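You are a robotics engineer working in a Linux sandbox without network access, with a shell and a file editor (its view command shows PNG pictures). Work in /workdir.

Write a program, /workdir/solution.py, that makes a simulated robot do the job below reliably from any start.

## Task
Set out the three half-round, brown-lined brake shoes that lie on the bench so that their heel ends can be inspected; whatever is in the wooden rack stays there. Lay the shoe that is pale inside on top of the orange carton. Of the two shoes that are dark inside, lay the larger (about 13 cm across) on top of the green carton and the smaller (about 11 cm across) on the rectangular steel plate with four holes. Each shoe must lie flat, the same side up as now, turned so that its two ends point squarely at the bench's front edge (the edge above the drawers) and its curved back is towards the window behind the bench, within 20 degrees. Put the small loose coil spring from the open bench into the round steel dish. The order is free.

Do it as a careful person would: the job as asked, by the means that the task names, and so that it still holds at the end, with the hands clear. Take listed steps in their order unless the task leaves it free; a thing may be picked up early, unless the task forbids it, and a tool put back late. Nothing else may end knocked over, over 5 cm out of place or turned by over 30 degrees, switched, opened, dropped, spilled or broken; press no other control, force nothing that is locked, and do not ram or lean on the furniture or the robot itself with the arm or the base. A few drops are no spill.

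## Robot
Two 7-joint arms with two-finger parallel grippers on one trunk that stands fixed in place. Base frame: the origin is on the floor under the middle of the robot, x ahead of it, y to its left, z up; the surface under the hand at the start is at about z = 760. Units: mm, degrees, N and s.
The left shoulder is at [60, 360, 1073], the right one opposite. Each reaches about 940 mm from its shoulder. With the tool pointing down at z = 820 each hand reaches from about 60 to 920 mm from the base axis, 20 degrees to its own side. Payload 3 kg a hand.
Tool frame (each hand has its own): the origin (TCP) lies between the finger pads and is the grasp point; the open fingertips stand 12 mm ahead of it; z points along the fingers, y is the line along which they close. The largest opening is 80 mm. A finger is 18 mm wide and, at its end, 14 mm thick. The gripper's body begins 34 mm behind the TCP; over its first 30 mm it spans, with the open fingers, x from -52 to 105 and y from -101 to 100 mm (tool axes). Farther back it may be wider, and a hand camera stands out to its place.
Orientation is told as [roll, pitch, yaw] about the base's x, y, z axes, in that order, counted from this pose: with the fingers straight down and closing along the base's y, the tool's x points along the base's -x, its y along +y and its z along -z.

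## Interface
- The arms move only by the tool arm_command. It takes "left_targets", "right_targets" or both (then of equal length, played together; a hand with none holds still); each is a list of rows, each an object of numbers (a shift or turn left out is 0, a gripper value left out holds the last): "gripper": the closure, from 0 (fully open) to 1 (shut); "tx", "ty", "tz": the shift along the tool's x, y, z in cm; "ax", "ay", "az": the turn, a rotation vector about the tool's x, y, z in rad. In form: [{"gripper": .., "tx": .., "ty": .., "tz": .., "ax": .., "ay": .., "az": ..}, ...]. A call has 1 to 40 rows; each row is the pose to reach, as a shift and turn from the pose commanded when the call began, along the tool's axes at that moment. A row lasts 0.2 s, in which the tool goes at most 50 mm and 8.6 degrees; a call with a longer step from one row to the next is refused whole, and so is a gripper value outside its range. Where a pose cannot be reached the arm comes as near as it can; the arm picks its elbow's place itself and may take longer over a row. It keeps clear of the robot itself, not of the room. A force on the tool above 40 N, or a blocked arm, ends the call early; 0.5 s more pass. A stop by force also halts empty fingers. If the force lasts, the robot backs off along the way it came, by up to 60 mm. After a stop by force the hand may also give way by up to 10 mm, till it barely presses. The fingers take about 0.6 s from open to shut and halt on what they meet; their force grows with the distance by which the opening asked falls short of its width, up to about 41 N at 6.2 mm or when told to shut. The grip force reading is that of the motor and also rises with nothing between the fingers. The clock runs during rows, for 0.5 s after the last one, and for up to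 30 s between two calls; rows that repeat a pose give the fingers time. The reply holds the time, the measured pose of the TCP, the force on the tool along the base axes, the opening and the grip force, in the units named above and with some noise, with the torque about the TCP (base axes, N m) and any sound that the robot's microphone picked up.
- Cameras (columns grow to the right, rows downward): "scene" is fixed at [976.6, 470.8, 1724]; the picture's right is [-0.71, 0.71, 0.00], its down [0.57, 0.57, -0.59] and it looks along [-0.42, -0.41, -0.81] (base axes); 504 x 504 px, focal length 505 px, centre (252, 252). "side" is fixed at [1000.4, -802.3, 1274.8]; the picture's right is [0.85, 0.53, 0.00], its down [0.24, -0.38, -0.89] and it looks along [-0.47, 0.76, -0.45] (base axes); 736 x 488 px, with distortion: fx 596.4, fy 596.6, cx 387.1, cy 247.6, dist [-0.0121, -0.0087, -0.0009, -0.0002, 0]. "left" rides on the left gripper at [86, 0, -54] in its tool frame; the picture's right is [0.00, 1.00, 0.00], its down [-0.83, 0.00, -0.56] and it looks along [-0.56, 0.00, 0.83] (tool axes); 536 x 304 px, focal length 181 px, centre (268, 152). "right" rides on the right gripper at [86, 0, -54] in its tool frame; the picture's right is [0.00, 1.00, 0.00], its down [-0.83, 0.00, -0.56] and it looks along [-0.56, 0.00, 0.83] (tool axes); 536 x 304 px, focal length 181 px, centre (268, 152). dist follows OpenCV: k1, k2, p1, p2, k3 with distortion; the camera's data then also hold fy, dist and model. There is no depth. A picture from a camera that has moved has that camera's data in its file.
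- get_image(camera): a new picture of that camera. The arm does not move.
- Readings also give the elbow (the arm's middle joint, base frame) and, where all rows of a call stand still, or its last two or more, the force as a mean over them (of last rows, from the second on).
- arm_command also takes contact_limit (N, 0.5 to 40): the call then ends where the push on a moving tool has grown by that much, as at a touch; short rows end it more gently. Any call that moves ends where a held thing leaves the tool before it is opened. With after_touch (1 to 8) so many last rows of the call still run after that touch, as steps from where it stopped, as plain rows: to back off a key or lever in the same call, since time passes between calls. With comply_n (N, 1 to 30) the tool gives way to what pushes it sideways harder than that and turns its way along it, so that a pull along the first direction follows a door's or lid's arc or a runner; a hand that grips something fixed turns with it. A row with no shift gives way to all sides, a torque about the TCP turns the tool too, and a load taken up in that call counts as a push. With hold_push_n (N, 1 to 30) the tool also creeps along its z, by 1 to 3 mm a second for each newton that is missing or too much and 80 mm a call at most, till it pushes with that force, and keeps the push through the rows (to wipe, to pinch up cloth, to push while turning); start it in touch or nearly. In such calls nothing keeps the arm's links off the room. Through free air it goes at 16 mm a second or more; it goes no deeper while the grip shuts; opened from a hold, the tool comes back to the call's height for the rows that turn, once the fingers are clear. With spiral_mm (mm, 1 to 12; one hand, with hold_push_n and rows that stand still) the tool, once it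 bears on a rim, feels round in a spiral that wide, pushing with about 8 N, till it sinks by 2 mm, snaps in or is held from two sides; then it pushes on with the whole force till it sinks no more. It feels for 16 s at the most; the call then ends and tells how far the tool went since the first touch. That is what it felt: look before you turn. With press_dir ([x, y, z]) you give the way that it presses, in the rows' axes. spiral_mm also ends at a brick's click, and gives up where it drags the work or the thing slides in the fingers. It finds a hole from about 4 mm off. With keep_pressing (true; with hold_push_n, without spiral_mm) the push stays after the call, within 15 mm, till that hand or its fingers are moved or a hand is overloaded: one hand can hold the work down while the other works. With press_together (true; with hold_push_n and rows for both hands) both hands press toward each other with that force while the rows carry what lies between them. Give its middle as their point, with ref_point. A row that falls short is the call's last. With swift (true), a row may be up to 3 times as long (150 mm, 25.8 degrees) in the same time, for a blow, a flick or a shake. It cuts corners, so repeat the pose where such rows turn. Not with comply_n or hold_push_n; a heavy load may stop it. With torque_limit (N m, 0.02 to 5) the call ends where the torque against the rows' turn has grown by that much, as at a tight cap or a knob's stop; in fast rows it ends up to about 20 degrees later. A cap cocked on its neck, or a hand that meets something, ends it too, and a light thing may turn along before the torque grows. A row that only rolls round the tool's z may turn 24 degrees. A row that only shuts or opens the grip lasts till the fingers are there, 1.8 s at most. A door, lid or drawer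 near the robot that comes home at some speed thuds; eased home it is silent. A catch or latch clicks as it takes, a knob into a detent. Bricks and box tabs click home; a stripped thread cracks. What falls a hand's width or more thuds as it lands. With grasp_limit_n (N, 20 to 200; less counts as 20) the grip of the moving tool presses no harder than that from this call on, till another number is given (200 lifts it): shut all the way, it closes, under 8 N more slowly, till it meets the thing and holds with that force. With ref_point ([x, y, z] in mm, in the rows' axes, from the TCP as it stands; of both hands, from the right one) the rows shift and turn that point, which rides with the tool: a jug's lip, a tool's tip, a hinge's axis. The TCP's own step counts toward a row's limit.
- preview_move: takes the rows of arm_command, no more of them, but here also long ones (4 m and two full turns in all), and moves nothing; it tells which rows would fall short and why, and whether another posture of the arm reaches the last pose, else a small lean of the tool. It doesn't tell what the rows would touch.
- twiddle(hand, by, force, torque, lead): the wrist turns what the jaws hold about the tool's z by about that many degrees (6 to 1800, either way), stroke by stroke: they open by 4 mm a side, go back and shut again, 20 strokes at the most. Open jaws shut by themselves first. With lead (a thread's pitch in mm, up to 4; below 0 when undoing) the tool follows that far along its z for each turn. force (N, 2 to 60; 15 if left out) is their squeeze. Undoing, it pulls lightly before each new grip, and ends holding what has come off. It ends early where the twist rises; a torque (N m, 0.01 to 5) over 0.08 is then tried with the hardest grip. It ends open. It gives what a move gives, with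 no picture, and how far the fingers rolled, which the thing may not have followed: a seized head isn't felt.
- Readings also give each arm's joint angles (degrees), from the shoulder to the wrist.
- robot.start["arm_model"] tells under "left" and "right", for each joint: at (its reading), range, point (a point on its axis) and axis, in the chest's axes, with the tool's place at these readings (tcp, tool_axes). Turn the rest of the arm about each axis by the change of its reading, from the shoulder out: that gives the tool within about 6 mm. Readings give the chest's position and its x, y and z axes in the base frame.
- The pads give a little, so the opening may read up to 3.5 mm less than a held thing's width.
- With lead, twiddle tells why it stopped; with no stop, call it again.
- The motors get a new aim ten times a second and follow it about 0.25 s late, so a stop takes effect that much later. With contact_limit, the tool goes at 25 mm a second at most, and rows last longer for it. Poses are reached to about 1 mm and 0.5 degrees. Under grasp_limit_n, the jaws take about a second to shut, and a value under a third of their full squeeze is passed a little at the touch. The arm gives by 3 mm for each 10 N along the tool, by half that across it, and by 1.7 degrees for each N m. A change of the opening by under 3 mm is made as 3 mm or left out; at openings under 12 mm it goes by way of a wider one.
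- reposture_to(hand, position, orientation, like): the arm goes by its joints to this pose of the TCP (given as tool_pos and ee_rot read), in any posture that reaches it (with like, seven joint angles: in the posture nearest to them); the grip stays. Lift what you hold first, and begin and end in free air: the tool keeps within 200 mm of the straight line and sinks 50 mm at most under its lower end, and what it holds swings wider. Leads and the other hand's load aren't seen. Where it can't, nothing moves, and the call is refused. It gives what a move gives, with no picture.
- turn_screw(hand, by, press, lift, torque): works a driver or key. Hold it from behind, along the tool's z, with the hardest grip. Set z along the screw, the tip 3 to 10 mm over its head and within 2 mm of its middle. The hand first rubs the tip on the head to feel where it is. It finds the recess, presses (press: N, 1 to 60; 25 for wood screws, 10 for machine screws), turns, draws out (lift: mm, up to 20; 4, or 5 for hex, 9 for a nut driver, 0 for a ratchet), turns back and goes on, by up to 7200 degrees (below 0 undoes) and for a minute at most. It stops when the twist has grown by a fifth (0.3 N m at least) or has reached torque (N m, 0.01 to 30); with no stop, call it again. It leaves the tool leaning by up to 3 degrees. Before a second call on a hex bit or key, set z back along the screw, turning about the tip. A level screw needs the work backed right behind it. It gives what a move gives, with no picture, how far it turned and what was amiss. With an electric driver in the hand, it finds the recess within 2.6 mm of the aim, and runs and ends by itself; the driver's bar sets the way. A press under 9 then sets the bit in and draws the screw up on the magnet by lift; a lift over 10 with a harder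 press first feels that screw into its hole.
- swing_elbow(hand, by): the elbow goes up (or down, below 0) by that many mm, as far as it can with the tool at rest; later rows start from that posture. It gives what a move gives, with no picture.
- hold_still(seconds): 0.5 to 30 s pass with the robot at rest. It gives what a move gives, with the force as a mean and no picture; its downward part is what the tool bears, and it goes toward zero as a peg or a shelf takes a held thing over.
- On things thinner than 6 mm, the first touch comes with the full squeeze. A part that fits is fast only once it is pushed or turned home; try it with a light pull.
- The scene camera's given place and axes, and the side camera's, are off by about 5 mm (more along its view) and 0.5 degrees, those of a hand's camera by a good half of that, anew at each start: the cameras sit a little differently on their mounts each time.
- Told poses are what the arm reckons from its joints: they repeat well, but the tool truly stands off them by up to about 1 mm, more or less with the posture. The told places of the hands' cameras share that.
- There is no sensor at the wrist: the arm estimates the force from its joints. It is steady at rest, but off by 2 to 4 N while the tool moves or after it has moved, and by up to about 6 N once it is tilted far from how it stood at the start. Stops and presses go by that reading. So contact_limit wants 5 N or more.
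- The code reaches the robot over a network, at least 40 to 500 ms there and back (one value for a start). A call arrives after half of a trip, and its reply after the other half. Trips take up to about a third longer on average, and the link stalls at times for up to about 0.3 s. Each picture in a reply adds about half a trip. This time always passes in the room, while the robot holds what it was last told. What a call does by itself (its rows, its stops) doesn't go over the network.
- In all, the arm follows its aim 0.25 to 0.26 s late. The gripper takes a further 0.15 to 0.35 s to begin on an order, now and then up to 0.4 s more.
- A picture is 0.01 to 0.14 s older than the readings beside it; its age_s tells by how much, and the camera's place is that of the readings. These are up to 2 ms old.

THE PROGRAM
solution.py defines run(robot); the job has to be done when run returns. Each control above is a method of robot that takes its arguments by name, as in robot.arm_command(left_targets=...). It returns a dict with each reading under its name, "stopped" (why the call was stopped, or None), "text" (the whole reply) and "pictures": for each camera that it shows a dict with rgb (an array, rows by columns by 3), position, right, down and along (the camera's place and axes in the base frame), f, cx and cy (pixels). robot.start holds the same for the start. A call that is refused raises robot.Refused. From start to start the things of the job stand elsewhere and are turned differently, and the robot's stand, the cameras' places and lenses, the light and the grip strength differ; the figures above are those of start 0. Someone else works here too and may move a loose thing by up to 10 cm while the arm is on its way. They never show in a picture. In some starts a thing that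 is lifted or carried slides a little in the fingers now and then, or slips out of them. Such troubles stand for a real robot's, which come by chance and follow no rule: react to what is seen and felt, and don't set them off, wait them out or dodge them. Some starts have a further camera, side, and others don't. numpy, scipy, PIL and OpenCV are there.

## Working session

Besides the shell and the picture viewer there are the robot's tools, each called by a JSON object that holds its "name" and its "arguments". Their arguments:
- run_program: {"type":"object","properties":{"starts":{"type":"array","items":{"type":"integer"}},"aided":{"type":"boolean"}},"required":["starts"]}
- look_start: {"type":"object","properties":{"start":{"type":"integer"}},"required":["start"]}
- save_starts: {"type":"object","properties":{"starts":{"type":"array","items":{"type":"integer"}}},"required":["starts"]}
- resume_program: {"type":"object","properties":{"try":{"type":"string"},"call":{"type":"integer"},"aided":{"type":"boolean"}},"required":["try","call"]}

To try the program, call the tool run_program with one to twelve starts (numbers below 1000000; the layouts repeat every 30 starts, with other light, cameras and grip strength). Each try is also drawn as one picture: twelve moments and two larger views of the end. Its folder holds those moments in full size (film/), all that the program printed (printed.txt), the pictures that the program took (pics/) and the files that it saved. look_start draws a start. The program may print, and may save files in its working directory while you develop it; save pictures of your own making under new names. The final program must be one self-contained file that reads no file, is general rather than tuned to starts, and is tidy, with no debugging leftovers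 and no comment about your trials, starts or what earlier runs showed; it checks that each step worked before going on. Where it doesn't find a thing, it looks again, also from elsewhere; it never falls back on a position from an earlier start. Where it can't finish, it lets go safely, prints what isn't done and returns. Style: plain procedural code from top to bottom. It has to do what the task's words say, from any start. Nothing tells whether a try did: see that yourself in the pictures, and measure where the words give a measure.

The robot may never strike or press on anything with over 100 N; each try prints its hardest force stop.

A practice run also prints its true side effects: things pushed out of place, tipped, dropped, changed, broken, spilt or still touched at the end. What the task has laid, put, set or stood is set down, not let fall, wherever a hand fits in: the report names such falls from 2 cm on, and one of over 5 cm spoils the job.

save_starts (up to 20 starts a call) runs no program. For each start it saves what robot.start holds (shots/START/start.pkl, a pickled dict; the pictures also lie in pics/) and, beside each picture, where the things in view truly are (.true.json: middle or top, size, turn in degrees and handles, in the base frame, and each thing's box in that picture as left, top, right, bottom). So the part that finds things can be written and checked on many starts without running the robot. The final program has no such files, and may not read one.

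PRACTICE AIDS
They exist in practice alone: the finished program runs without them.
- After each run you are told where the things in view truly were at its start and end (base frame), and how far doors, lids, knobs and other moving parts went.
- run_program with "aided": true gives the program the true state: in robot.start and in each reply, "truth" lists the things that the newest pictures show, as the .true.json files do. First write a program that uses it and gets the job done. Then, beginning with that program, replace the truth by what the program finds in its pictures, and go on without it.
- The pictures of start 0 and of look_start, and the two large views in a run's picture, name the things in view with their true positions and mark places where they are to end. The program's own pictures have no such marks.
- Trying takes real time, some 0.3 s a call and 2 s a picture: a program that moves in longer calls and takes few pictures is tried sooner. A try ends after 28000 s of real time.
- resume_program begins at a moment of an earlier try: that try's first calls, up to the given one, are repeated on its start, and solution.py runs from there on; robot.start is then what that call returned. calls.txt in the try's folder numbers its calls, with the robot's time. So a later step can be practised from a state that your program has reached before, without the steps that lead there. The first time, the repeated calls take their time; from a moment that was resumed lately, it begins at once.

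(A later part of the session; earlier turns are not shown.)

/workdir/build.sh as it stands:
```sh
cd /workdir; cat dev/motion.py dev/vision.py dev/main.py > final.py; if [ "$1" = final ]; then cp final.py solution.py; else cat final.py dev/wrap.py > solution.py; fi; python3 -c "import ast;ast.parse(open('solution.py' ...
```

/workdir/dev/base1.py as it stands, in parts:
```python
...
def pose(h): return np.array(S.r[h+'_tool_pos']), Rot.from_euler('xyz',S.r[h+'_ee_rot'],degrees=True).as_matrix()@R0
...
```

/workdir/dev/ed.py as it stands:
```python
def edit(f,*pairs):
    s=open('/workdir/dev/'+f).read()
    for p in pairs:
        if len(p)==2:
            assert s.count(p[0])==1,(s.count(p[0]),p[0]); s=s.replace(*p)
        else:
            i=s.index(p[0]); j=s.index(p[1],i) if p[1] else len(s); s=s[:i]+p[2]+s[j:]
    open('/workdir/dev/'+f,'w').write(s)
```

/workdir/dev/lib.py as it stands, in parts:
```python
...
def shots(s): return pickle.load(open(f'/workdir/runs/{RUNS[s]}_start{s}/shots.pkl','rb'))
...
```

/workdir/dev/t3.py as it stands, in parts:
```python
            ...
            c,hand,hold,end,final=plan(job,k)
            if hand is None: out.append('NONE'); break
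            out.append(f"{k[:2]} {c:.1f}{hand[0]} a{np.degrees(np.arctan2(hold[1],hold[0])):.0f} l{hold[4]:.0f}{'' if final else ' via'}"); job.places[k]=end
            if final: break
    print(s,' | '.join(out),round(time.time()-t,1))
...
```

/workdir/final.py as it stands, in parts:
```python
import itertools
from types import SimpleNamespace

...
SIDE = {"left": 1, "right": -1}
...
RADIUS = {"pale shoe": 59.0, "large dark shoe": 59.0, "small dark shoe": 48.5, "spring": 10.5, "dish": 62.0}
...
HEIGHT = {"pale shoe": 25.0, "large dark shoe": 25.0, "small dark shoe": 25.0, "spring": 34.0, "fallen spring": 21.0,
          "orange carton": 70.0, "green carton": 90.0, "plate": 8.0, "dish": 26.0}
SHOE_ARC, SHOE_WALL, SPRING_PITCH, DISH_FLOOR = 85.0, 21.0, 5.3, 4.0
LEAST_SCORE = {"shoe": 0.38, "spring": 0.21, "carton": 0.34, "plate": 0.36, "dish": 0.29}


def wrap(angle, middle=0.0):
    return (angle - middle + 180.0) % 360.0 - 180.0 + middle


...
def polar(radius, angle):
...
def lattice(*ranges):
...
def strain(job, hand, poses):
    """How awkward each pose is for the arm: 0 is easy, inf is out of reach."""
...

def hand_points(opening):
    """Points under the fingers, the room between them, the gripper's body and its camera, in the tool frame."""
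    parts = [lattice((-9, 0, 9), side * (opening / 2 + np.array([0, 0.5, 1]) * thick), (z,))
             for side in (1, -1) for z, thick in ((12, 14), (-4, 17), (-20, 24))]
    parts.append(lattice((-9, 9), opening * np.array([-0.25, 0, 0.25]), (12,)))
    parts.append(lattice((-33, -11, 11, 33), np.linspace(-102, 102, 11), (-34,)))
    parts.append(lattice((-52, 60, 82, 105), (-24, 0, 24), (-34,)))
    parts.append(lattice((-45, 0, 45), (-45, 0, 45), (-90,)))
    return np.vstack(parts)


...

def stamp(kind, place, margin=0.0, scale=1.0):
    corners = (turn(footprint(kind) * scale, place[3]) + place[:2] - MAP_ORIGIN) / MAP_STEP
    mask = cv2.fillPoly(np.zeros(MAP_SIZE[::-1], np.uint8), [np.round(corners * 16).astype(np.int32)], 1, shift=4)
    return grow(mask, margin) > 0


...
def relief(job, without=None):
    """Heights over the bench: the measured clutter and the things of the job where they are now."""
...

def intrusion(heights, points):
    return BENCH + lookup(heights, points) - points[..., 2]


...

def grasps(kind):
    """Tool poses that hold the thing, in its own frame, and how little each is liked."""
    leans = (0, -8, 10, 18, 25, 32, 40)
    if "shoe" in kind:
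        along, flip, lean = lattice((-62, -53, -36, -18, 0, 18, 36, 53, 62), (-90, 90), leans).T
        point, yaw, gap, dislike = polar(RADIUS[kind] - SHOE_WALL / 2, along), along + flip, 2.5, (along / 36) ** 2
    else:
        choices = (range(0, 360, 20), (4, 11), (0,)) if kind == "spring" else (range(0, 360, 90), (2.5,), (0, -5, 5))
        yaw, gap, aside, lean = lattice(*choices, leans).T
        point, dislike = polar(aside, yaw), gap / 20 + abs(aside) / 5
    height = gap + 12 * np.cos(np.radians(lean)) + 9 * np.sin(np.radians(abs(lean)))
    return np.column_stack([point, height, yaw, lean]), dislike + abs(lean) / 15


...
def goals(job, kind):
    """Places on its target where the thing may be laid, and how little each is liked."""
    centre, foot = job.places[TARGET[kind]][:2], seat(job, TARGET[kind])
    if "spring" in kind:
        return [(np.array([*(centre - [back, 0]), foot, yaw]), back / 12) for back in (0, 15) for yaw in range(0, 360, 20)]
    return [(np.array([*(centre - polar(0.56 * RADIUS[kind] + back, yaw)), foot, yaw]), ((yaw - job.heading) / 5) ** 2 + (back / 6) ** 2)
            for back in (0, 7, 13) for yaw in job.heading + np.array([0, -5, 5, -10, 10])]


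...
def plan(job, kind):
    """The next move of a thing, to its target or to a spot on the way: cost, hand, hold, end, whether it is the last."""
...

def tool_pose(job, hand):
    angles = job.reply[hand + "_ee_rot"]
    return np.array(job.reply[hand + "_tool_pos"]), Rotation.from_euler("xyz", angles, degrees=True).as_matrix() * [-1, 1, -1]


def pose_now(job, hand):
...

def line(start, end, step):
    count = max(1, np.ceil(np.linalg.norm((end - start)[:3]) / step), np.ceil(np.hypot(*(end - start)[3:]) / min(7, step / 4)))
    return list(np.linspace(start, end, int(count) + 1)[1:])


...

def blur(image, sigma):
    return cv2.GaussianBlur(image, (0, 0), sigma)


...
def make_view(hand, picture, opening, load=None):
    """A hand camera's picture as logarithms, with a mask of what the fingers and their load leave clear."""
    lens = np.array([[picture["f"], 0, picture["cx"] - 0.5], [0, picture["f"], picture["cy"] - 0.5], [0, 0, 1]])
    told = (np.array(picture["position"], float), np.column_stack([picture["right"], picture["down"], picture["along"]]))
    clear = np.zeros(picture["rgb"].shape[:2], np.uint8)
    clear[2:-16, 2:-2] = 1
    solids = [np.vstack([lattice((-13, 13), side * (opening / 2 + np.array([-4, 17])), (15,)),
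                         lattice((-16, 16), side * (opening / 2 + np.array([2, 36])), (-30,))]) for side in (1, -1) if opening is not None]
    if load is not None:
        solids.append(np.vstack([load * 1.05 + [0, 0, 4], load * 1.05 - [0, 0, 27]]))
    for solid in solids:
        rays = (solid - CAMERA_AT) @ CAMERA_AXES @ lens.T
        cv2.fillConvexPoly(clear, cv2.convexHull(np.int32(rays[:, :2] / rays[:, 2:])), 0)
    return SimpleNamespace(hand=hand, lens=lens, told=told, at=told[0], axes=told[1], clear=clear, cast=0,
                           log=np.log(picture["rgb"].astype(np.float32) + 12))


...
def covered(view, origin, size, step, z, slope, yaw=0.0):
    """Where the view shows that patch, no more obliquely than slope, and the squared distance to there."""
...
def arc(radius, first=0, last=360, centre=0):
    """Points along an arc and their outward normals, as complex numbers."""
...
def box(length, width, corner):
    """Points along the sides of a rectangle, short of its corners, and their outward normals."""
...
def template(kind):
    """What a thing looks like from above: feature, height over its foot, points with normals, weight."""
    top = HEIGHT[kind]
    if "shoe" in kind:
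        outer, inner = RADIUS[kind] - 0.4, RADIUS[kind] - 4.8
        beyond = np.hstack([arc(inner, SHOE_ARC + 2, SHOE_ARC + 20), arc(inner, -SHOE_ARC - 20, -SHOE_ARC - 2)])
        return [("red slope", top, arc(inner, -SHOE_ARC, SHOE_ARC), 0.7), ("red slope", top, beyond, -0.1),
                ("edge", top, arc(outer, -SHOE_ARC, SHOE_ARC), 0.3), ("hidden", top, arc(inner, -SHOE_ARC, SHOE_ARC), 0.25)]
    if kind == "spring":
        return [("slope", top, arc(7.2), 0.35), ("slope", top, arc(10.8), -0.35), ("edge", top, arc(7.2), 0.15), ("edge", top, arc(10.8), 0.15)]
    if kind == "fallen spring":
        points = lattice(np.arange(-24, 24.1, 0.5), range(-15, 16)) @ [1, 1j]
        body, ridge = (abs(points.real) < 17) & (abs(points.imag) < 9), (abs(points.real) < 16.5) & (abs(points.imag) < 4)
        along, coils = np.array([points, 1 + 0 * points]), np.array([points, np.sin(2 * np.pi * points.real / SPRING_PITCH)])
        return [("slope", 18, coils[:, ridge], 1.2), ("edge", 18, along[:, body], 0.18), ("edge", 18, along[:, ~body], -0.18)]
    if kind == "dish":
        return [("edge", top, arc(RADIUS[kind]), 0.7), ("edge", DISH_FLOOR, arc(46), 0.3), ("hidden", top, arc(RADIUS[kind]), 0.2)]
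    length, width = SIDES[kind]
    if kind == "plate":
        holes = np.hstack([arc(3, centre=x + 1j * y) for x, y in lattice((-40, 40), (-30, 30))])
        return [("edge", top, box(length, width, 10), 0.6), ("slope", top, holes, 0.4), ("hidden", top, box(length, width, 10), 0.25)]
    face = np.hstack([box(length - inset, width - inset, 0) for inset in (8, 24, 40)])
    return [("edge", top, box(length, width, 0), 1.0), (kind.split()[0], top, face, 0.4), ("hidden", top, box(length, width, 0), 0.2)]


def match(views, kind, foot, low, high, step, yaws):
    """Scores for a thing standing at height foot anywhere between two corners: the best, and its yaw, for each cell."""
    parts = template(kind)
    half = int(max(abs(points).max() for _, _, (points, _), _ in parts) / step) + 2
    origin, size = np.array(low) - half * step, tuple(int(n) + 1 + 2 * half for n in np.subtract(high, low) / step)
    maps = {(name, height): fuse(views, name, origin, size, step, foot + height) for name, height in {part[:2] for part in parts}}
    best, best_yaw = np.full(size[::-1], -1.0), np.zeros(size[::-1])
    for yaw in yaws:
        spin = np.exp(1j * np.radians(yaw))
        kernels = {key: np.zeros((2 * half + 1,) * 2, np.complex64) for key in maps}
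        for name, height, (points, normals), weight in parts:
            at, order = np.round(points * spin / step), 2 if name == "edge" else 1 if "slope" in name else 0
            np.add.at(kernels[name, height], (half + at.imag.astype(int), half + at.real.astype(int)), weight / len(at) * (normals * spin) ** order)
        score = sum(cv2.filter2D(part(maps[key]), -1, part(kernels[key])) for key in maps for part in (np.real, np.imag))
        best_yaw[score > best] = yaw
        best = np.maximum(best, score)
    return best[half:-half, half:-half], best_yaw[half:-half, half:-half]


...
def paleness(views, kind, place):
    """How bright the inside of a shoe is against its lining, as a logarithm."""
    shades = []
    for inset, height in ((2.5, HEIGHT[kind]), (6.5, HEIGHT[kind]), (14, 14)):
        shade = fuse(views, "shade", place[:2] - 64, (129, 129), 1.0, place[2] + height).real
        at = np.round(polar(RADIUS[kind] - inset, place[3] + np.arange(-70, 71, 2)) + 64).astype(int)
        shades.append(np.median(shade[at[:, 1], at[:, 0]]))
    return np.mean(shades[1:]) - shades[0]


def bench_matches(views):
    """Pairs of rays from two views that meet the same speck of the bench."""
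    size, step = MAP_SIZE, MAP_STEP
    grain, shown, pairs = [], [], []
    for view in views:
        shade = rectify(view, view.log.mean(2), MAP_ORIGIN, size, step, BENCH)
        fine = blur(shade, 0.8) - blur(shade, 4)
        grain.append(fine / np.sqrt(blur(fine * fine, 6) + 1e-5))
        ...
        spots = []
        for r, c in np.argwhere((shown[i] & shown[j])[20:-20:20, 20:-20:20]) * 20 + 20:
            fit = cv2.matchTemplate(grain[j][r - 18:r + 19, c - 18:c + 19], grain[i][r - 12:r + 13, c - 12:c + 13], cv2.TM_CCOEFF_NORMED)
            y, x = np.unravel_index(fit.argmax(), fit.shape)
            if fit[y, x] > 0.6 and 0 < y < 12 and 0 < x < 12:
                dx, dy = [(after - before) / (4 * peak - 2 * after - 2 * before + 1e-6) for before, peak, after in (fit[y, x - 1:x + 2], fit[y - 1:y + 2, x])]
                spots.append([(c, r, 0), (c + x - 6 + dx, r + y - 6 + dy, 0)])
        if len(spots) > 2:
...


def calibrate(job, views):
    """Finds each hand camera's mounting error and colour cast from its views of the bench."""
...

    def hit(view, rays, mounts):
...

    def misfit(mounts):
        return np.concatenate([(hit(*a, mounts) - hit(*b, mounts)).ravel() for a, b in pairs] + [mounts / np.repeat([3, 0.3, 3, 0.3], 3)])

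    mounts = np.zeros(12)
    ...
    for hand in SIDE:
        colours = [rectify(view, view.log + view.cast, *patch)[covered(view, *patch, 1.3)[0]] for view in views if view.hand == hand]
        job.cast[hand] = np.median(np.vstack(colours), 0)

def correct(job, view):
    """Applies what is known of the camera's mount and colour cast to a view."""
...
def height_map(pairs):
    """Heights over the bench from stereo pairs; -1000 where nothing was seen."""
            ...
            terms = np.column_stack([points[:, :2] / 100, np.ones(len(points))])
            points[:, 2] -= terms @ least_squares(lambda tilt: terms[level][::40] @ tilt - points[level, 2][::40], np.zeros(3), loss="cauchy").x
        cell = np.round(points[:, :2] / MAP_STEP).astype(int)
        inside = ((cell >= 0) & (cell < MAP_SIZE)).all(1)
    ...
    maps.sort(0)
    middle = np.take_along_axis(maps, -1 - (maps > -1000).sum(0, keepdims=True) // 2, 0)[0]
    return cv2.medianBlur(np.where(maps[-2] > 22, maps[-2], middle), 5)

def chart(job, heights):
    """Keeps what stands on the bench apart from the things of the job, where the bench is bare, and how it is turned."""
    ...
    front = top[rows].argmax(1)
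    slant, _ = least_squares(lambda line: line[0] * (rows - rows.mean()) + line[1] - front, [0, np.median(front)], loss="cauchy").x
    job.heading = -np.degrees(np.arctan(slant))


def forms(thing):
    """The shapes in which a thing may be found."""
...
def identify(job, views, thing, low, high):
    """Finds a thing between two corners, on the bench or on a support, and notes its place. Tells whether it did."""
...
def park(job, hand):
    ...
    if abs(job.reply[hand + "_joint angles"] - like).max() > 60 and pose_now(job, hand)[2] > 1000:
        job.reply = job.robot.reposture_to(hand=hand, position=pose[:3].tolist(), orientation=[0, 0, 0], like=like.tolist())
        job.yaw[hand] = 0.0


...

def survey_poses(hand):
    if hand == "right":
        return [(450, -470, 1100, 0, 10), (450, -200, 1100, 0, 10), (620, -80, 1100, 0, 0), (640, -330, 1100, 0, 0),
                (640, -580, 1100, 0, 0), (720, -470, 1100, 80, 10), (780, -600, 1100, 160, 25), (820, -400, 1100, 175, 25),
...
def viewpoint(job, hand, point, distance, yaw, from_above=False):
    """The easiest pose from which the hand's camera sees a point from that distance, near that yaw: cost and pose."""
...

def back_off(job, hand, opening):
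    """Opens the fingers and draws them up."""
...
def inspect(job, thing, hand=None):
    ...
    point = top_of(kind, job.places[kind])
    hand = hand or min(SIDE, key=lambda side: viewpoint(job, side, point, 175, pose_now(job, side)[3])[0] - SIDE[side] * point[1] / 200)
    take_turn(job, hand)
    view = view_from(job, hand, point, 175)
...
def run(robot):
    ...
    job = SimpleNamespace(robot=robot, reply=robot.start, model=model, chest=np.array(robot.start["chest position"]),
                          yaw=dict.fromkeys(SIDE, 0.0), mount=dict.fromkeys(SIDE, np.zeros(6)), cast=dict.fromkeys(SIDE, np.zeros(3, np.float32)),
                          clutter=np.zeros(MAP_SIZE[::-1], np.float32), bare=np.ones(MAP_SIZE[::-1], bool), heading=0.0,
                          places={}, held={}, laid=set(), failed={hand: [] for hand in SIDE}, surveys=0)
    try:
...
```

```bash
cd /workdir/dev && cp motion.py motion.bak && cp vision.py vision.bak && cp main.py main.bak && python3 - <<'E'
from ed import edit
edit('motion.py',
('''import itertools
from types''','''"""Lays three brake shoes on their supports and puts the loose coil spring into the dish.

The hand cameras survey the bench: the things are found by their outlines, and everything else is charted by stereo.
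Each thing is then looked at again, gripped, carried low round what is in the way, lowered till it rests, and checked.

Units are mm and degrees. A tool pose is (x, y, z, yaw, lean); a thing's place is (x, y, z of its foot, yaw);
a hold is the tool's pose in the frame of the thing that it grips.
"""
import contextlib
import itertools
from types'''),
('''"plate": 0.36, "dish": 0.29}


def wrap''','''"plate": 0.36, "dish": 0.29}


# Geometry and the arms

def wrap'''),
('''def hand_points(opening):''','''# The chart of the bench

def hand_points(opening):'''),
('''def stamp(kind, place, margin=0.0, scale=1.0):
''','''def stamp(kind, place, margin=0.0, scale=1.0):
    """The cells of the chart that a thing covers."""
'''),
('''def intrusion(heights, points):
''','''def intrusion(heights, points):
    """How deep each point lies under the relief."""
'''),
('''def grasps(kind):''','''# Choosing grasps

def grasps(kind):'''),
('''    return [(np.array([*(centre - polar(0.56 * RADIUS[kind] + back, yaw)), foot, yaw]), ((yaw - job.heading) / 5) ** 2 + (back / 6) ** 2)
            for back in (0, 7, 13) for yaw in job.heading + np.array([0, -5, 5, -10, 10])]
''','''    return [(np.array([*(centre - polar(0.56 * RADIUS[kind] + back, job.heading + skew)), foot, job.heading + skew]),
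             (skew / 5) ** 2 + (back / 6) ** 2) for back in (0, 7, 13) for skew in (0, -5, 5, -10, 10)]
'''),
('''def tool_pose(job, hand):''','''# Moving

def tool_pose(job, hand):'''),
('''def line(start, end, step):
''','''def line(start, end, step):
    """Poses from start to end, close enough together to be played as rows."""
'''))
edit('vision.py',
('''def blur(image, sigma):''','''# Views, and finding things in them

def blur(image, sigma):'''),
('''    solids = [np.vstack([lattice((-13, 13), side * (opening / 2 + np.array([-4, 17])), (15,)),
                         lattice((-16, 16), side * (opening / 2 + np.array([2, 36])), (-30,))]) for side in (1, -1) if opening is not None]
''','''    solids = [np.vstack([lattice((-13, 13), side * (opening / 2 + np.array([-4, 17])), (15,)),
                         lattice((-16, 16), side * (opening / 2 + np.array([2, 36])), (-30,))])
              for side in (1, -1) if opening is not None]
'''),
('''        return [("slope", top, arc(7.2), 0.35), ("slope", top, arc(10.8), -0.35), ("edge", top, arc(7.2), 0.15), ("edge", top, arc(10.8), 0.15)]
''','''        inner, outer = arc(7.2), arc(10.8)
        return [("slope", top, inner, 0.35), ("slope", top, outer, -0.35), ("edge", top, inner, 0.15), ("edge", top, outer, 0.15)]
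'''),
('''        return [("edge", top, arc(RADIUS[kind]), 0.7), ("edge", DISH_FLOOR, arc(46), 0.3), ("hidden", top, arc(RADIUS[kind]), 0.2)]
''','''        rim = arc(RADIUS[kind])
        return [("edge", top, rim, 0.7), ("edge", DISH_FLOOR, arc(46), 0.3), ("hidden", top, rim, 0.2)]
'''),
('''    if kind == "plate":
''','''    outline = box(length, width, 10 if kind == "plate" else 0)
    if kind == "plate":
'''),
('''        return [("edge", top, box(length, width, 10), 0.6), ("slope", top, holes, 0.4), ("hidden", top, box(length, width, 10), 0.25)]
''','''        return [("edge", top, outline, 0.6), ("slope", top, holes, 0.4), ("hidden", top, outline, 0.25)]
'''),
('''    face = np.hstack([box(length - inset, width - inset, 0) for inset in (8, 24, 40)])
    return [("edge", top, box(length, width, 0), 1.0), (kind.split()[0], top, face, 0.4), ("hidden", top, box(length, width, 0), 0.2)]
''','''    face = np.hstack([box(length - less, width - less, 0) for less in (8, 24, 40)])
    return [("edge", top, outline, 1.0), (kind.split()[0], top, face, 0.4), ("hidden", top, outline, 0.2)]
'''),
('''            np.add.at(kernels[name, height], (half + at.imag.astype(int), half + at.real.astype(int)), weight / len(at) * (normals * spin) ** order)
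''','''            cells = (half + at.imag.astype(int), half + at.real.astype(int))
            np.add.at(kernels[name, height], cells, weight / len(at) * (normals * spin) ** order)
'''),
('''    for inset, height in ((2.5, HEIGHT[kind]), (6.5, HEIGHT[kind]), (14, 14)):''','''    for depth, height in ((2.5, HEIGHT[kind]), (6.5, HEIGHT[kind]), (14, 14)):'''),
('''polar(RADIUS[kind] - inset, place[3]''','''polar(RADIUS[kind] - depth, place[3]'''),
('''def bench_matches(views):''','''# Calibration and stereo

def bench_matches(views):'''),
('''            fit = cv2.matchTemplate(grain[j][r - 18:r + 19, c - 18:c + 19], grain[i][r - 12:r + 13, c - 12:c + 13], cv2.TM_CCOEFF_NORMED)
''','''            window, speck = grain[j][r - 18:r + 19, c - 18:c + 19], grain[i][r - 12:r + 13, c - 12:c + 13]
            fit = cv2.matchTemplate(window, speck, cv2.TM_CCOEFF_NORMED)
'''),
('''+ 1e-6) for before, peak, after in (fit''','''+ 1e-6)
                          for before, peak, after in (fit'''),
('''        return np.concatenate([(hit(*a, mounts) - hit(*b, mounts)).ravel() for a, b in pairs] + [mounts / np.repeat([3, 0.3, 3, 0.3], 3)])
''','''        misses = [(hit(*a, mounts) - hit(*b, mounts)).ravel() for a, b in pairs]
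        return np.concatenate(misses + [mounts / np.repeat([3, 0.3, 3, 0.3], 3)])
'''),
('''[covered(view, *patch, 1.3)[0]] for view in views if view.hand == hand]''','''[covered(view, *patch, 1.3)[0]]
                   for view in views if view.hand == hand]'''),
('''            points[:, 2] -= terms @ least_squares(lambda tilt: terms[level][::40] @ tilt - points[level, 2][::40], np.zeros(3), loss="cauchy").x
''','''            fit = least_squares(lambda tilt: terms[level][::40] @ tilt - points[level, 2][::40], np.zeros(3), loss="cauchy")
            points[:, 2] -= terms @ fit.x
'''),
('''    middle = np.take_along_axis(''','''    median = np.take_along_axis('''),
('''maps[-2], middle), 5)''','''maps[-2], median), 5)'''),
('''    slant, _ = least_squares(lambda line: line[0] * (rows - rows.mean()) + line[1] - front, [0, np.median(front)], loss="cauchy").x
    job.heading = -np.degrees(np.arctan(slant))
''','''    fit = least_squares(lambda edge: edge[0] * (rows - rows.mean()) + edge[1] - front, [0, np.median(front)], loss="cauchy")
    job.heading = -np.degrees(np.arctan(fit.x[0]))
'''))
edit('main.py',
('''def forms(thing):''','''# Looking

def forms(thing):'''),
('''        job.reply = job.robot.reposture_to(hand=hand, position=pose[:3].tolist(), orientation=[0, 0, 0], like=like.tolist())
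        job.yaw[hand] = 0.0
''','''        with contextlib.suppress(job.robot.Refused):
            job.reply = job.robot.reposture_to(hand=hand, position=pose[:3].tolist(), orientation=[0, 0, 0], like=like.tolist())
            job.yaw[hand] = 0.0
'''),
('''def survey_poses(hand):
''','''def survey_poses(hand):
    """Poses from which the hand's camera covers its half of the bench."""
'''),
('''def back_off(job, hand, opening):''','''# The job

def back_off(job, hand, opening):'''),
('''    hand = hand or min(SIDE, key=lambda side: viewpoint(job, side, point, 175, pose_now(job, side)[3])[0] - SIDE[side] * point[1] / 200)
''','''    if hand is None:
        hand = min(SIDE, key=lambda h: viewpoint(job, h, point, 175, pose_now(job, h)[3])[0] - SIDE[h] * point[1] / 200)
'''),
('''                          yaw=dict.fromkeys(SIDE, 0.0), mount=dict.fromkeys(SIDE, np.zeros(6)), cast=dict.fromkeys(SIDE, np.zeros(3, np.float32)),
''','''                          yaw=dict.fromkeys(SIDE, 0.0), mount=dict.fromkeys(SIDE, np.zeros(6)),
                          cast=dict.fromkeys(SIDE, np.zeros(3, np.float32)),
'''))
E
cd .. && bash build.sh final && awk 'length>130 {print NR": "length}' final.py; cd dev; cat > t_same.py <<'E'
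import sys,pickle,numpy as np
from types import SimpleNamespace as NS
def load(ext):
    g={}; exec(''.join(open(f'/workdir/dev/{n}.{ext}').read() for n in('motion','vision','main')),g); return NS(**g)
S,m,c=pickle.load(open('/workdir/runs/012_start48/shots.pkl','rb')); sv=[e for e in S if e['tag']==['survey']]
st=pickle.load(open('/workdir/shots/18/start.pkl','rb'))
res=[]
for M in (load('bak'),load('py')):
    model={h:{k:np.array(v,float) for k,v in st['arm_model'][h].items()} for h in M.SIDE}
    job=NS(mount={},cast={},places={},model=model,chest=np.array(st['chest position']),failed={h:[] for h in M.SIDE})
    V=[M.make_view(e['hand'],e['pic'],80) for e in sv]; M.calibrate(job,V[::2]); [M.correct(job,v) for v in V]
    for t in M.SUPPORTS+M.THINGS: M.identify(job,V[::2],t,*M.WORK_AREA)
    M.chart(job,M.height_map(list(zip(V[::2],V[1::2]))))
    res.append(np.hstack([*job.places.values(),job.heading,job.clutter.sum(),job.bare.sum(),M.paleness(V[::2],'pale shoe',job.places['pale shoe']),*[np.hstack([p[0],p[2],p[3]]) for p in (M.plan(job,k) for k in M.THINGS)]]))
    print(M.strain(job,'left',np.zeros((0,5))))
print(abs(res[0]-res[1]).max())
E
python3 t_same.py
```

```text
1042 solution.py
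[]
[]
0.0
```

```bash
cd /workdir && cmp final.py solution.py && grep -c 'truth\|open(\|pickle' solution.py; md5sum solution.py
```

```text
0
86fc8b704910308bd694b6bcab818ae1  solution.py
```

{"name": "run_program", "arguments": {"starts": [20,21,22,23,24,25,26,27,28,29]}}

```text
start 20: the program ran to its end; ended at 333 s after 199 calls; force stops 0; side effects: none; picture: runs/014_start20/film.png
truly, at the start (base frame, mm): large aluminium brake shoe middle [350.0, 175.0, 772.0], turned 107.0 degrees; brake shoes carton middle [438.0, -453.0, 795.0], turned 74.0 degrees; oily iron brake shoe middle [400.0, -26.0, 772.0], turned -97.0 degrees; piston kit carton middle [600.0, -472.0, 805.0], turned 94.0 degrees; small iron brake shoe middle [385.0, 309.0, 772.0], turned -161.0 degrees; sump plate middle [752.0, 179.0, 764.0], turned -11.0 degrees; clutch spring middle [594.0, 119.0, 777.0], turned -12.0 degrees; steel parts dish middle [534.0, 249.0, 773.0], turned 173.0 degrees; thrust plate middle [550.0, -190.0, 763.0], turned -90.0 degrees; grease tin middle [740.0, -310.0, 780.0], turned -90.0 degrees; piston middle [590.0, 30.0, 782.0], turned -90.0 degrees; drive sprocket middle [570.0, -70.0, 764.0], turned -90.0 degrees; short black screwdriver middle [669.0, 414.0, 771.0], turned 21.0 degrees; degreaser spray bottle middle [750.0, -550.0, 895.0], turned 110.0 degrees; long red screwdriver middle [815.0, 452.0, 770.0], turned 41.0 degrees; dowel sleeve middle [768.0, 93.0, 764.0], turned -42.0 degrees
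truly, at the end (base frame, mm): large aluminium brake shoe middle [436.0, -453.0, 842.0], turned -92.0 degrees; brake shoes carton middle [438.0, -453.0, 795.0], turned 74.0 degrees; oily iron brake shoe middle [598.0, -471.0, 862.0], turned -93.0 degrees; piston kit carton middle [600.0, -472.0, 805.0], turned 94.0 degrees; small iron brake shoe middle [748.0, 180.0, 780.0], turned -93.0 degrees; sump plate middle [752.0, 179.0, 764.0], turned -11.0 degrees; clutch spring middle [535.0, 249.0, 781.0], turned 68.0 degrees; steel parts dish middle [534.0, 249.0, 773.0], turned 173.0 degrees; dark oily rag middle [586.0, 497.0, 770.0], its own corners [[549.0, 543.0, 769.0], [562.0, 454.0, 760.0], [671.0, 444.0, 760.0], [651.0, 538.0, 760.0]], 56% lying open; degreaser spray bottle trigger middle [762.0, -585.0, 985.0], turned to -0.0 degrees (shut 0.0, open 20.0); short black screwdriver middle [669.0, 414.0, 771.0], turned 21.0 degrees; degreaser spray bottle middle [750.0, -550.0, 895.0], turned 110.0 degrees; crumpled oily paper middle [632.0, 689.0, 769.0], its own corners [[609.0, 711.0, 783.0], [610.0, 670.0, 769.0], [652.0, 666.0, 762.0], [652.0, 713.0, 760.0]], 59% lying open; gasket crumb middle [695.0, 448.0, 760.0], turned -90.0 degrees; carton flap middle [728.0, 562.0, 784.0], turned to -0.0 degrees (shut 0.0, open 150.0); alternator pulley middle [247.0, 866.0, 878.0], turned to -0.0 degrees (shut 0.0, open 360.0)
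truly, parts that move: degreaser spray bottle trigger turns from 0 (shut) to 20 (open) degrees: -0 at the start, -0 to -0 on the way, -0 at the end; carton flap turns from 0 (shut) to 150 (open) degrees: -0 at the start, -0 to -0 on the way, -0 at the end; vice jaw slides from 0 (shut) to 80 (open) mm: -0 at the start, -0 to -0 on the way, -0 at the end; alternator pulley turns from 0 (shut) to 360 (open) degrees: -0 at the start, -0 to -0 on the way, -0 at the end; top drawer slides from 0 (shut) to 340 (open) mm: 0 at the start, 0 to 0 on the way, 0 at the end

start 21: the program ran to its end; ended at 346 s after 199 calls; force stops 0; side effects: none; picture: runs/014_start21/film.png
truly, at the start (base frame, mm): large aluminium brake shoe middle [451.0, 143.0, 772.0], turned -81.0 degrees; brake shoes carton middle [498.0, -418.0, 795.0], turned -77.0 degrees; oily iron brake shoe middle [426.0, -45.0, 772.0], turned 93.0 degrees; piston kit carton middle [455.0, -226.0, 805.0], turned -71.0 degrees; small iron brake shoe middle [411.0, 461.0, 772.0], turned -80.0 degrees; sump plate middle [855.0, 261.0, 764.0], turned -136.0 degrees; clutch spring middle [433.0, 348.0, 777.0], turned -81.0 degrees; steel parts dish middle [685.0, 238.0, 773.0], turned 52.0 degrees; short black screwdriver middle [719.0, 464.0, 771.0], turned 21.0 degrees; dark oily rag middle [636.0, 547.0, 770.0], its own corners [[599.0, 593.0, 769.0], [611.0, 504.0, 760.0], [721.0, 495.0, 760.0], [701.0, 588.0, 760.0]], 56% lying open; long red screwdriver middle [865.0, 502.0, 770.0], turned 41.0 degrees; thrust plate middle [600.0, -140.0, 763.0], turned -90.0 degrees; drive sprocket middle [620.0, -20.0, 764.0], turned -90.0 degrees; piston middle [640.0, 80.0, 782.0],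 turned -90.0 degrees; carton flap middle [778.0, 612.0, 784.0], turned to -0.0 degrees (shut 0.0, open 150.0); small screw carton middle [778.0, 612.0, 772.0], turned -90.0 degrees
truly, at the end (base frame, mm): large aluminium brake shoe middle [495.0, -417.0, 842.0], turned -91.0 degrees; brake shoes carton middle [498.0, -418.0, 795.0], turned -77.0 degrees; oily iron brake shoe middle [452.0, -228.0, 862.0], turned -88.0 degrees; piston kit carton middle [455.0, -226.0, 805.0], turned -71.0 degrees; small iron brake shoe middle [852.0, 261.0, 780.0], turned -90.0 degrees; sump plate middle [855.0, 261.0, 764.0], turned -136.0 degrees; clutch spring middle [685.0, 239.0, 781.0], turned -80.0 degrees; steel parts dish middle [685.0, 238.0, 773.0], turned 52.0 degrees; dark oily rag middle [636.0, 547.0, 770.0], its own corners [[599.0, 593.0, 769.0], [611.0, 504.0, 760.0], [721.0, 495.0, 760.0], [701.0, 588.0, 760.0]], 56% lying open; short black screwdriver middle [719.0, 464.0, 771.0], turned 21.0 degrees; degreaser spray bottle trigger middle [813.0, -534.0, 985.0], turned to -0.0 degrees (shut 0.0, open 20.0); degreaser spray bottle middle [800.0, -500.0, 895.0], turned 110.0 degrees; gasket crumb middle [745.0, 498.0, 760.0], turned -90.0 degrees; crumpled oily paper middle [682.0, 739.0, 769.0], its own corners [[659.0, 762.0, 783.0], [659.0, 720.0, 769.0], [702.0, 716.0, 762.0], [702.0, 763.0, 760.0]], 59% lying open
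truly, parts that move: carton flap turns from 0 (shut) to 150 (open) degrees: -0 at the start, -0 to -0 on the way, -0 at the end; degreaser spray bottle trigger turns from 0 (shut) to 20 (open) degrees: -0 at the start, -0 to -0 on the way, -0 at the end; vice jaw slides from 0 (shut) to 80 (open) mm: -0 at the start, -0 to -0 on the way, -0 at the end

start 22: the program ran to its end; ended at 297 s after 200 calls; force stops 0; side effects: none; picture: runs/014_start22/film.png
truly, at the start (base frame, mm): large aluminium brake shoe middle [529.0, 196.0, 772.0], turned 100.0 degrees; brake shoes carton middle [530.0, -346.0, 795.0], turned -45.0 degrees; oily iron brake shoe middle [544.0, 18.0, 772.0], turned -126.0 degrees; piston kit carton middle [546.0, -160.0, 805.0], turned -53.0 degrees; small iron brake shoe middle [544.0, 482.0, 772.0], turned 17.0 degrees; sump plate middle [881.0, 280.0, 764.0], turned -106.0 degrees; clutch spring middle [454.0, 307.0, 777.0], turned 13.0 degrees; steel parts dish middle [659.0, 307.0, 773.0], turned -165.0 degrees; thrust plate middle [700.0, -140.0, 763.0], turned -90.0 degrees; drive sprocket middle [720.0, -20.0, 764.0], turned -90.0 degrees; piston middle [740.0, 80.0, 782.0], turned -90.0 degrees; grease tin middle [890.0, -260.0, 780.0], turned -90.0 degrees; short black screwdriver middle [819.0, 464.0, 771.0], turned 21.0 degrees
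truly, at the end (base frame, mm): large aluminium brake shoe middle [528.0, -345.0, 842.0], turned -89.0 degrees; brake shoes carton middle [530.0, -346.0, 795.0], turned -45.0 degrees; oily iron brake shoe middle [544.0, -160.0, 862.0], turned -90.0 degrees; piston kit carton middle [546.0, -160.0, 805.0], turned -53.0 degrees; small iron brake shoe middle [877.0, 280.0, 780.0], turned -90.0 degrees; sump plate middle [881.0, 280.0, 764.0], turned -106.0 degrees; clutch spring middle [656.0, 308.0, 781.0], turned 35.0 degrees; steel parts dish middle [659.0, 307.0, 773.0], turned -165.0 degrees; dark oily rag middle [736.0, 547.0, 770.0], its own corners [[699.0, 593.0, 769.0], [711.0, 504.0, 760.0], [821.0, 495.0, 760.0], [801.0, 588.0, 760.0]], 56% lying open
truly, parts that move: degreaser spray bottle trigger turns from 0 (shut) to 20 (open) degrees: -0 at the start, -0 to -0 on the way, -0 at the end; carton flap turns from 0 (shut) to 150 (open) degrees: -0 at the start, -0 to -0 on the way, -0 at the end; right cupboard door turns from 0 (shut) to 100 (open) degrees: 0 at the start, 0 to 0 on the way, 0 at the end; top drawer slides from 0 (shut) to 340 (open) mm: 0 at the start, 0 to 0 on the way, 0 at the end

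start 23: the program ran to its end; ended at 288 s after 203 calls; force stops 0; side effects: none; picture: runs/014_start23/film.png
truly, at the start (base frame, mm): large aluminium brake shoe middle [342.0, 195.0, 772.0], turned 86.0 degrees; brake shoes carton middle [329.0, -205.0, 795.0], turned 169.0 degrees; oily iron brake shoe middle [375.0, 13.0, 772.0], turned -18.0 degrees; piston kit carton middle [455.0, -365.0, 805.0], turned -59.0 degrees; small iron brake shoe middle [372.0, 388.0, 772.0], turned 77.0 degrees; sump plate middle [750.0, 333.0, 764.0], turned -48.0 degrees; clutch spring middle [294.0, 342.0, 777.0], turned 9.0 degrees; steel parts dish middle [552.0, 385.0, 773.0], turned 87.0 degrees; thrust plate middle [550.0, -90.0, 763.0], turned -90.0 degrees; drive sprocket middle [570.0, 30.0, 764.0], turned -90.0 degrees; short black screwdriver middle [669.0, 514.0, 771.0], turned 21.0 degrees; piston middle [590.0, 130.0, 782.0], turned -90.0 degrees; dark oily rag middle [586.0, 597.0, 770.0], its own corners [[549.0, 643.0, 769.0], [562.0, 554.0, 760.0], [671.0, 544.0, 760.0], [651.0, 638.0, 760.0]], 56% lying open; long red screwdriver middle [815.0, 552.0, 770.0], turned 41.0 degrees; gasket crumb middle [695.0, 548.0, 760.0], turned -90.0 degrees; grease tin middle [740.0, -210.0, 780.0], turned -90.0 degrees
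truly, at the end (base frame, mm): large aluminium brake shoe middle [325.0, -206.0, 842.0], turned -88.0 degrees; brake shoes carton middle [329.0, -205.0, 795.0], turned 169.0 degrees; oily iron brake shoe middle [451.0, -364.0, 862.0], turned -91.0 degrees; piston kit carton middle [455.0, -365.0, 805.0], turned -59.0 degrees; small iron brake shoe middle [746.0, 332.0, 780.0], turned -89.0 degrees; sump plate middle [750.0, 333.0, 764.0], turned -48.0 degrees; clutch spring middle [551.0, 386.0, 781.0], turned 9.0 degrees; steel parts dish middle [552.0, 385.0, 773.0], turned 87.0 degrees; dark oily rag middle [586.0, 597.0, 770.0], its own corners [[549.0, 643.0, 769.0], [562.0, 554.0, 760.0], [671.0, 544.0, 760.0], [651.0, 638.0, 760.0]], 56% lying open; degreaser spray bottle trigger middle [762.0, -485.0, 985.0], turned to -0.0 degrees (shut 0.0, open 20.0); short black screwdriver middle [669.0, 514.0, 771.0], turned 21.0 degrees; degreaser spray bottle middle [750.0, -450.0, 895.0], turned 110.0 degrees; gasket crumb middle [695.0, 548.0, 760.0], turned -90.0 degrees; long red screwdriver middle [815.0, 552.0, 770.0], turned 41.0 degrees; carton flap middle [728.0, 662.0, 784.0], turned to -0.0 degrees (shut 0.0, open 150.0); small screw carton middle [728.0, 662.0, 772.0], turned -90.0 degrees
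truly, parts that move: degreaser spray bottle trigger turns from 0 (shut) to 20 (open) degrees: -0 at the start, -0 to -0 on the way, -0 at the end; carton flap turns from 0 (shut) to 150 (open) degrees: -0 at the start, -0 to -0 on the way, -0 at the end; vice jaw slides from 0 (shut) to 80 (open) mm: -0 at the start, -0 to -0 on the way, -0 at the end; vice screw bar turns from 0 (shut) to 200 (open) degrees: -0 at the start, -0 to -0 on the way, -0 at the end

start 24: the program ran to its end; ended at 318 s after 204 calls; force stops 0; side effects: none; picture: runs/014_start24/film.png
truly, at the start (base frame, mm): large aluminium brake shoe middle [569.0, 113.0, 772.0], turned -11.0 degrees; brake shoes carton middle [524.0, -317.0, 795.0], turned -75.0 degrees; oily iron brake shoe middle [591.0, -24.0, 772.0], turned 50.0 degrees; piston kit carton middle [787.0, -554.0, 805.0], turned 31.0 degrees; small iron brake shoe middle [571.0, 385.0, 772.0], turned 28.0 degrees; sump plate middle [718.0, 133.0, 764.0], turned 51.0 degrees; clutch spring middle [476.0, 167.0, 777.0], turned 71.0 degrees; steel parts dish middle [770.0, 290.0, 773.0], turned -90.0 degrees; thrust plate middle [750.0, -190.0, 763.0], turned -90.0 degrees; drive sprocket middle [770.0, -70.0, 764.0], turned -90.0 degrees; piston middle [790.0, 30.0, 782.0], turned -90.0 degrees; short black screwdriver middle [869.0, 414.0, 771.0], turned 21.0 degrees; dark oily rag middle [786.0, 497.0, 770.0], its own corners [[749.0, 543.0, 769.0], [762.0, 454.0, 760.0], [871.0, 444.0, 760.0], [851.0, 538.0, 760.0]], 56% lying open
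truly, at the end (base frame, mm): large aluminium brake shoe middle [522.0, -316.0, 842.0], turned -90.0 degrees; brake shoes carton middle [524.0, -317.0, 795.0], turned -75.0 degrees; oily iron brake shoe middle [786.0, -554.0, 862.0], turned -90.0 degrees; piston kit carton middle [787.0, -554.0, 805.0], turned 31.0 degrees; small iron brake shoe middle [715.0, 133.0, 780.0], turned -90.0 degrees; sump plate middle [718.0, 133.0, 764.0], turned 51.0 degrees; clutch spring middle [769.0, 291.0, 781.0], turned 69.0 degrees; steel parts dish middle [770.0, 290.0, 773.0], turned -90.0 degrees; alternator pulley middle [447.0, 866.0, 878.0], turned to -0.0 degrees (shut 0.0, open 360.0); alternator middle [458.0, 870.0, 812.0], turned -68.0 degrees
truly, parts that move: alternator pulley turns from 0 (shut) to 360 (open) degrees: -0 at the start, -0 to -0 on the way, -0 at the end; degreaser spray bottle trigger turns from 0 (shut) to 20 (open) degrees: -0 at the start, -0 to -0 on the way, -0 at the end; carton flap turns from 0 (shut) to 150 (open) degrees: -0 at the start, -0 to -0 on the way, -0 at the end

start 25: the program ran to its end; ended at 298 s after 202 calls; force stops 0; side effects: none; picture: runs/014_start25/film.png
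truly, at the start (base frame, mm): large aluminium brake shoe middle [590.0, 198.0, 772.0], turned 22.0 degrees; brake shoes carton middle [522.0, -338.0, 795.0], turned -16.0 degrees; oily iron brake shoe middle [570.0, -127.0, 772.0], turned 12.0 degrees; piston kit carton middle [752.0, -431.0, 805.0], turned -31.0 degrees; small iron brake shoe middle [576.0, 405.0, 772.0], turned -13.0 degrees; sump plate middle [847.0, 150.0, 764.0], turned -14.0 degrees; clutch spring middle [595.0, 33.0, 777.0], turned 14.0 degrees; steel parts dish middle [770.0, 290.0, 773.0], turned -90.0 degrees; thrust plate middle [750.0, -190.0, 763.0], turned -90.0 degrees; drive sprocket middle [770.0, -70.0, 764.0], turned -90.0 degrees; piston middle [790.0, 30.0, 782.0], turned -90.0 degrees; grease tin middle [940.0, -310.0, 780.0], turned -90.0 degrees
truly, at the end (base frame, mm): large aluminium brake shoe middle [522.0, -341.0, 842.0], turned -87.0 degrees; brake shoes carton middle [522.0, -338.0, 795.0], turned -16.0 degrees; oily iron brake shoe middle [750.0, -431.0, 862.0], turned -90.0 degrees; piston kit carton middle [752.0, -431.0, 805.0], turned -31.0 degrees; small iron brake shoe middle [842.0, 149.0, 780.0], turned -93.0 degrees; sump plate middle [847.0, 150.0, 764.0], turned -14.0 degrees; clutch spring middle [768.0, 289.0, 781.0], turned 16.0 degrees; steel parts dish middle [770.0, 290.0, 773.0], turned -90.0 degrees; alternator pulley middle [447.0, 866.0, 878.0], turned to -0.0 degrees (shut 0.0, open 360.0); alternator middle [458.0, 870.0, 812.0], turned -68.0 degrees
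truly, parts that move: alternator pulley turns from 0 (shut) to 360 (open) degrees: -0 at the start, -0 to -0 on the way, -0 at the end; degreaser spray bottle trigger turns from 0 (shut) to 20 (open) degrees: -0 at the start, -0 to -0 on the way, -0 at the end; carton flap turns from 0 (shut) to 150 (open) degrees: -0 at the start, -0 to -0 on the way, -0 at the end

start 26: the program ran to its end; ended at 307 s after 216 calls; force stops 0; side effects: none; picture: runs/014_start26/film.png
truly, at the start (base frame, mm): large aluminium brake shoe middle [553.0, 68.0, 772.0], turned 55.0 degrees; brake shoes carton middle [528.0, -245.0, 795.0], turned -116.0 degrees; oily iron brake shoe middle [588.0, -90.0, 772.0], turned -169.0 degrees; piston kit carton middle [766.0, -350.0, 805.0], turned -120.0 degrees; small iron brake shoe middle [562.0, 345.0, 772.0], turned -158.0 degrees; sump plate middle [697.0, 84.0, 764.0], turned 1.0 degrees; clutch spring middle [554.0, 227.0, 777.0], turned -113.0 degrees; steel parts dish middle [799.0, 213.0, 773.0], turned 102.0 degrees; thrust plate middle [750.0, -190.0, 763.0], turned -90.0 degrees; drive sprocket middle [770.0, -70.0, 764.0], turned -90.0 degrees
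truly, at the end (base frame, mm): large aluminium brake shoe middle [526.0, -245.0, 842.0], turned -89.0 degrees; brake shoes carton middle [528.0, -245.0, 795.0], turned -116.0 degrees; oily iron brake shoe middle [764.0, -349.0, 862.0], turned -90.0 degrees; piston kit carton middle [766.0, -350.0, 805.0], turned -120.0 degrees; small iron brake shoe middle [695.0, 83.0, 780.0], turned -88.0 degrees; sump plate middle [697.0, 84.0, 764.0], turned 1.0 degrees; clutch spring middle [799.0, 213.0, 781.0], turned -108.0 degrees; steel parts dish middle [799.0, 213.0, 773.0], turned 102.0 degrees; alternator pulley middle [447.0, 866.0, 878.0], turned to -0.0 degrees (shut 0.0, open 360.0); alternator middle [458.0, 870.0, 812.0], turned -68.0 degrees
truly, parts that move: alternator pulley turns from 0 (shut) to 360 (open) degrees: -0 at the start, -0 to -0 on the way, -0 at the end; degreaser spray bottle trigger turns from 0 (shut) to 20 (open) degrees: -0 at the start, -0 to -0 on the way, -0 at the end; carton flap turns from 0 (shut) to 150 (open) degrees: -0 at the start, -0 to -0 on the way, -0 at the end

start 27: the program ran to its end; ended at 301 s after 200 calls; force stops 0; side effects: none; picture: runs/014_start27/film.png
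truly, at the start (base frame, mm): large aluminium brake shoe middle [547.0, 152.0, 772.0], turned 172.0 degrees; brake shoes carton middle [526.0, -314.0, 795.0], turned -122.0 degrees; oily iron brake shoe middle [591.0, -20.0, 772.0], turned -96.0 degrees; piston kit carton middle [827.0, -324.0, 805.0], turned 104.0 degrees; small iron brake shoe middle [590.0, 325.0, 772.0], turned 44.0 degrees; sump plate middle [935.0, 188.0, 764.0], turned 115.0 degrees; clutch spring middle [489.0, 250.0, 777.0], turned 67.0 degrees; steel parts dish middle [770.0, 290.0, 773.0], turned -90.0 degrees; thrust plate middle [750.0, -190.0, 763.0], turned -90.0 degrees; drive sprocket middle [770.0, -70.0, 764.0], turned -90.0 degrees; piston middle [790.0, 30.0, 782.0], turned -90.0 degrees; short black screwdriver middle [869.0, 414.0, 771.0], turned 21.0 degrees; dark oily rag middle [786.0, 497.0, 770.0], its own corners [[749.0, 543.0, 769.0], [762.0, 454.0, 760.0], [871.0, 444.0, 760.0], [851.0, 538.0, 760.0]], 56% lying open
truly, at the end (base frame, mm): large aluminium brake shoe middle [522.0, -314.0, 842.0], turned -90.0 degrees; brake shoes carton middle [526.0, -314.0, 795.0], turned -122.0 degrees; oily iron brake shoe middle [825.0, -321.0, 862.0], turned -90.0 degrees; piston kit carton middle [827.0, -324.0, 805.0], turned 104.0 degrees; small iron brake shoe middle [933.0, 187.0, 780.0], turned -81.0 degrees; sump plate middle [935.0, 188.0, 764.0], turned 115.0 degrees; clutch spring middle [772.0, 291.0, 781.0], turned -156.0 degrees; steel parts dish middle [770.0, 290.0, 773.0], turned -90.0 degrees; alternator pulley middle [447.0, 866.0, 878.0], turned to -0.0 degrees (shut 0.0, open 360.0); alternator middle [458.0, 870.0, 812.0], turned -68.0 degrees
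truly, parts that move: alternator pulley turns from 0 (shut) to 360 (open) degrees: -0 at the start, -0 to -0 on the way, -0 at the end; degreaser spray bottle trigger turns from 0 (shut) to 20 (open) degrees: -0 at the start, -0 to -0 on the way, -0 at the end; carton flap turns from 0 (shut) to 150 (open) degrees: -0 at the start, -0 to -0 on the way, -0 at the end

start 28: the program ran to its end; ended at 359 s after 237 calls; force stops 0; side effects: none; picture: runs/014_start28/film.png
truly, at the start (base frame, mm): large aluminium brake shoe middle [563.0, 91.0, 772.0], turned -107.0 degrees; brake shoes carton middle [632.0, -274.0, 795.0], turned 8.0 degrees; oily iron brake shoe middle [609.0, -71.0, 772.0], turned 82.0 degrees; piston kit carton middle [653.0, -494.0, 805.0], turned 139.0 degrees; small iron brake shoe middle [575.0, 386.0, 772.0], turned 53.0 degrees; sump plate middle [690.0, 143.0, 764.0], turned -49.0 degrees; clutch spring middle [584.0, 258.0, 777.0], turned -133.0 degrees; steel parts dish middle [905.0, 217.0, 773.0], turned -169.0 degrees; thrust plate middle [750.0, -190.0, 763.0], turned -90.0 degrees; drive sprocket middle [770.0, -70.0, 764.0], turned -90.0 degrees; short black screwdriver middle [869.0, 414.0, 771.0], turned 21.0 degrees; dark oily rag middle [786.0, 497.0, 770.0], its own corners [[749.0, 543.0, 769.0], [761.0, 454.0, 760.0], [871.0, 445.0, 760.0], [851.0, 538.0, 760.0]], 56% lying open; piston middle [790.0, 30.0, 782.0], turned -90.0 degrees; grease tin middle [940.0, -310.0, 780.0], turned -90.0 degrees
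truly, at the end (base frame, mm): large aluminium brake shoe middle [628.0, -273.0, 842.0], turned -88.0 degrees; brake shoes carton middle [632.0, -274.0, 795.0], turned 9.0 degrees; oily iron brake shoe middle [654.0, -495.0, 862.0], turned -90.0 degrees; piston kit carton middle [653.0, -494.0, 805.0], turned 139.0 degrees; small iron brake shoe middle [688.0, 142.0, 780.0], turned -90.0 degrees; sump plate middle [690.0, 143.0, 764.0], turned -49.0 degrees; clutch spring middle [904.0, 217.0, 781.0], turned 27.0 degrees; steel parts dish middle [905.0, 217.0, 773.0], turned -169.0 degrees; alternator pulley middle [447.0, 866.0, 878.0], turned to -0.0 degrees (shut 0.0, open 360.0); alternator middle [458.0, 870.0, 812.0], turned -68.0 degrees
truly, parts that move: alternator pulley turns from 0 (shut) to 360 (open) degrees: -0 at the start, -0 to -0 on the way, -0 at the end; degreaser spray bottle trigger turns from 0 (shut) to 20 (open) degrees: -0 at the start, -0 to -0 on the way, -0 at the end; carton flap turns from 0 (shut) to 150 (open) degrees: -0 at the start, -0 to -0 on the way, -0 at the end

start 29: the program ran to its end; ended at 314 s after 199 calls; force stops 0; side effects: none; picture: runs/014_start29/film.png
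truly, at the start (base frame, mm): large aluminium brake shoe middle [562.0, 64.0, 772.0], turned -11.0 degrees; brake shoes carton middle [681.0, -329.0, 795.0], turned 5.0 degrees; oily iron brake shoe middle [607.0, -104.0, 772.0], turned 25.0 degrees; piston kit carton middle [695.0, -520.0, 805.0], turned -15.0 degrees; small iron brake shoe middle [582.0, 332.0, 772.0], turned -107.0 degrees; sump plate middle [718.0, 133.0, 764.0], turned 163.0 degrees; clutch spring middle [672.0, 10.0, 777.0], turned -122.0 degrees; steel parts dish middle [770.0, 290.0, 773.0], turned -90.0 degrees; thrust plate middle [750.0, -190.0, 763.0], turned -90.0 degrees; piston middle [790.0, 30.0, 782.0], turned -90.0 degrees; short black screwdriver middle [869.0, 414.0, 771.0], turned 21.0 degrees; drive sprocket middle [770.0, -70.0, 764.0], turned -90.0 degrees
truly, at the end (base frame, mm): large aluminium brake shoe middle [679.0, -329.0, 842.0], turned -91.0 degrees; brake shoes carton middle [681.0, -329.0, 795.0], turned 5.0 degrees; oily iron brake shoe middle [693.0, -519.0, 862.0], turned -90.0 degrees; piston kit carton middle [695.0, -520.0, 805.0], turned -15.0 degrees; small iron brake shoe middle [715.0, 131.0, 780.0], turned -91.0 degrees; sump plate middle [718.0, 133.0, 764.0], turned 163.0 degrees; clutch spring middle [769.0, 291.0, 781.0], turned -119.0 degrees; steel parts dish middle [770.0, 290.0, 773.0], turned -90.0 degrees
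truly, parts that move: degreaser spray bottle trigger turns from 0 (shut) to 20 (open) degrees: -0 at the start, -0 to -0 on the way, -0 at the end; carton flap turns from 0 (shut) to 150 (open) degrees: -0 at the start, -0 to -0 on the way, -0 at the end; top drawer slides from 0 (shut) to 340 (open) mm: 0 at the start, 0 to 0 on the way, 0 at the end
```

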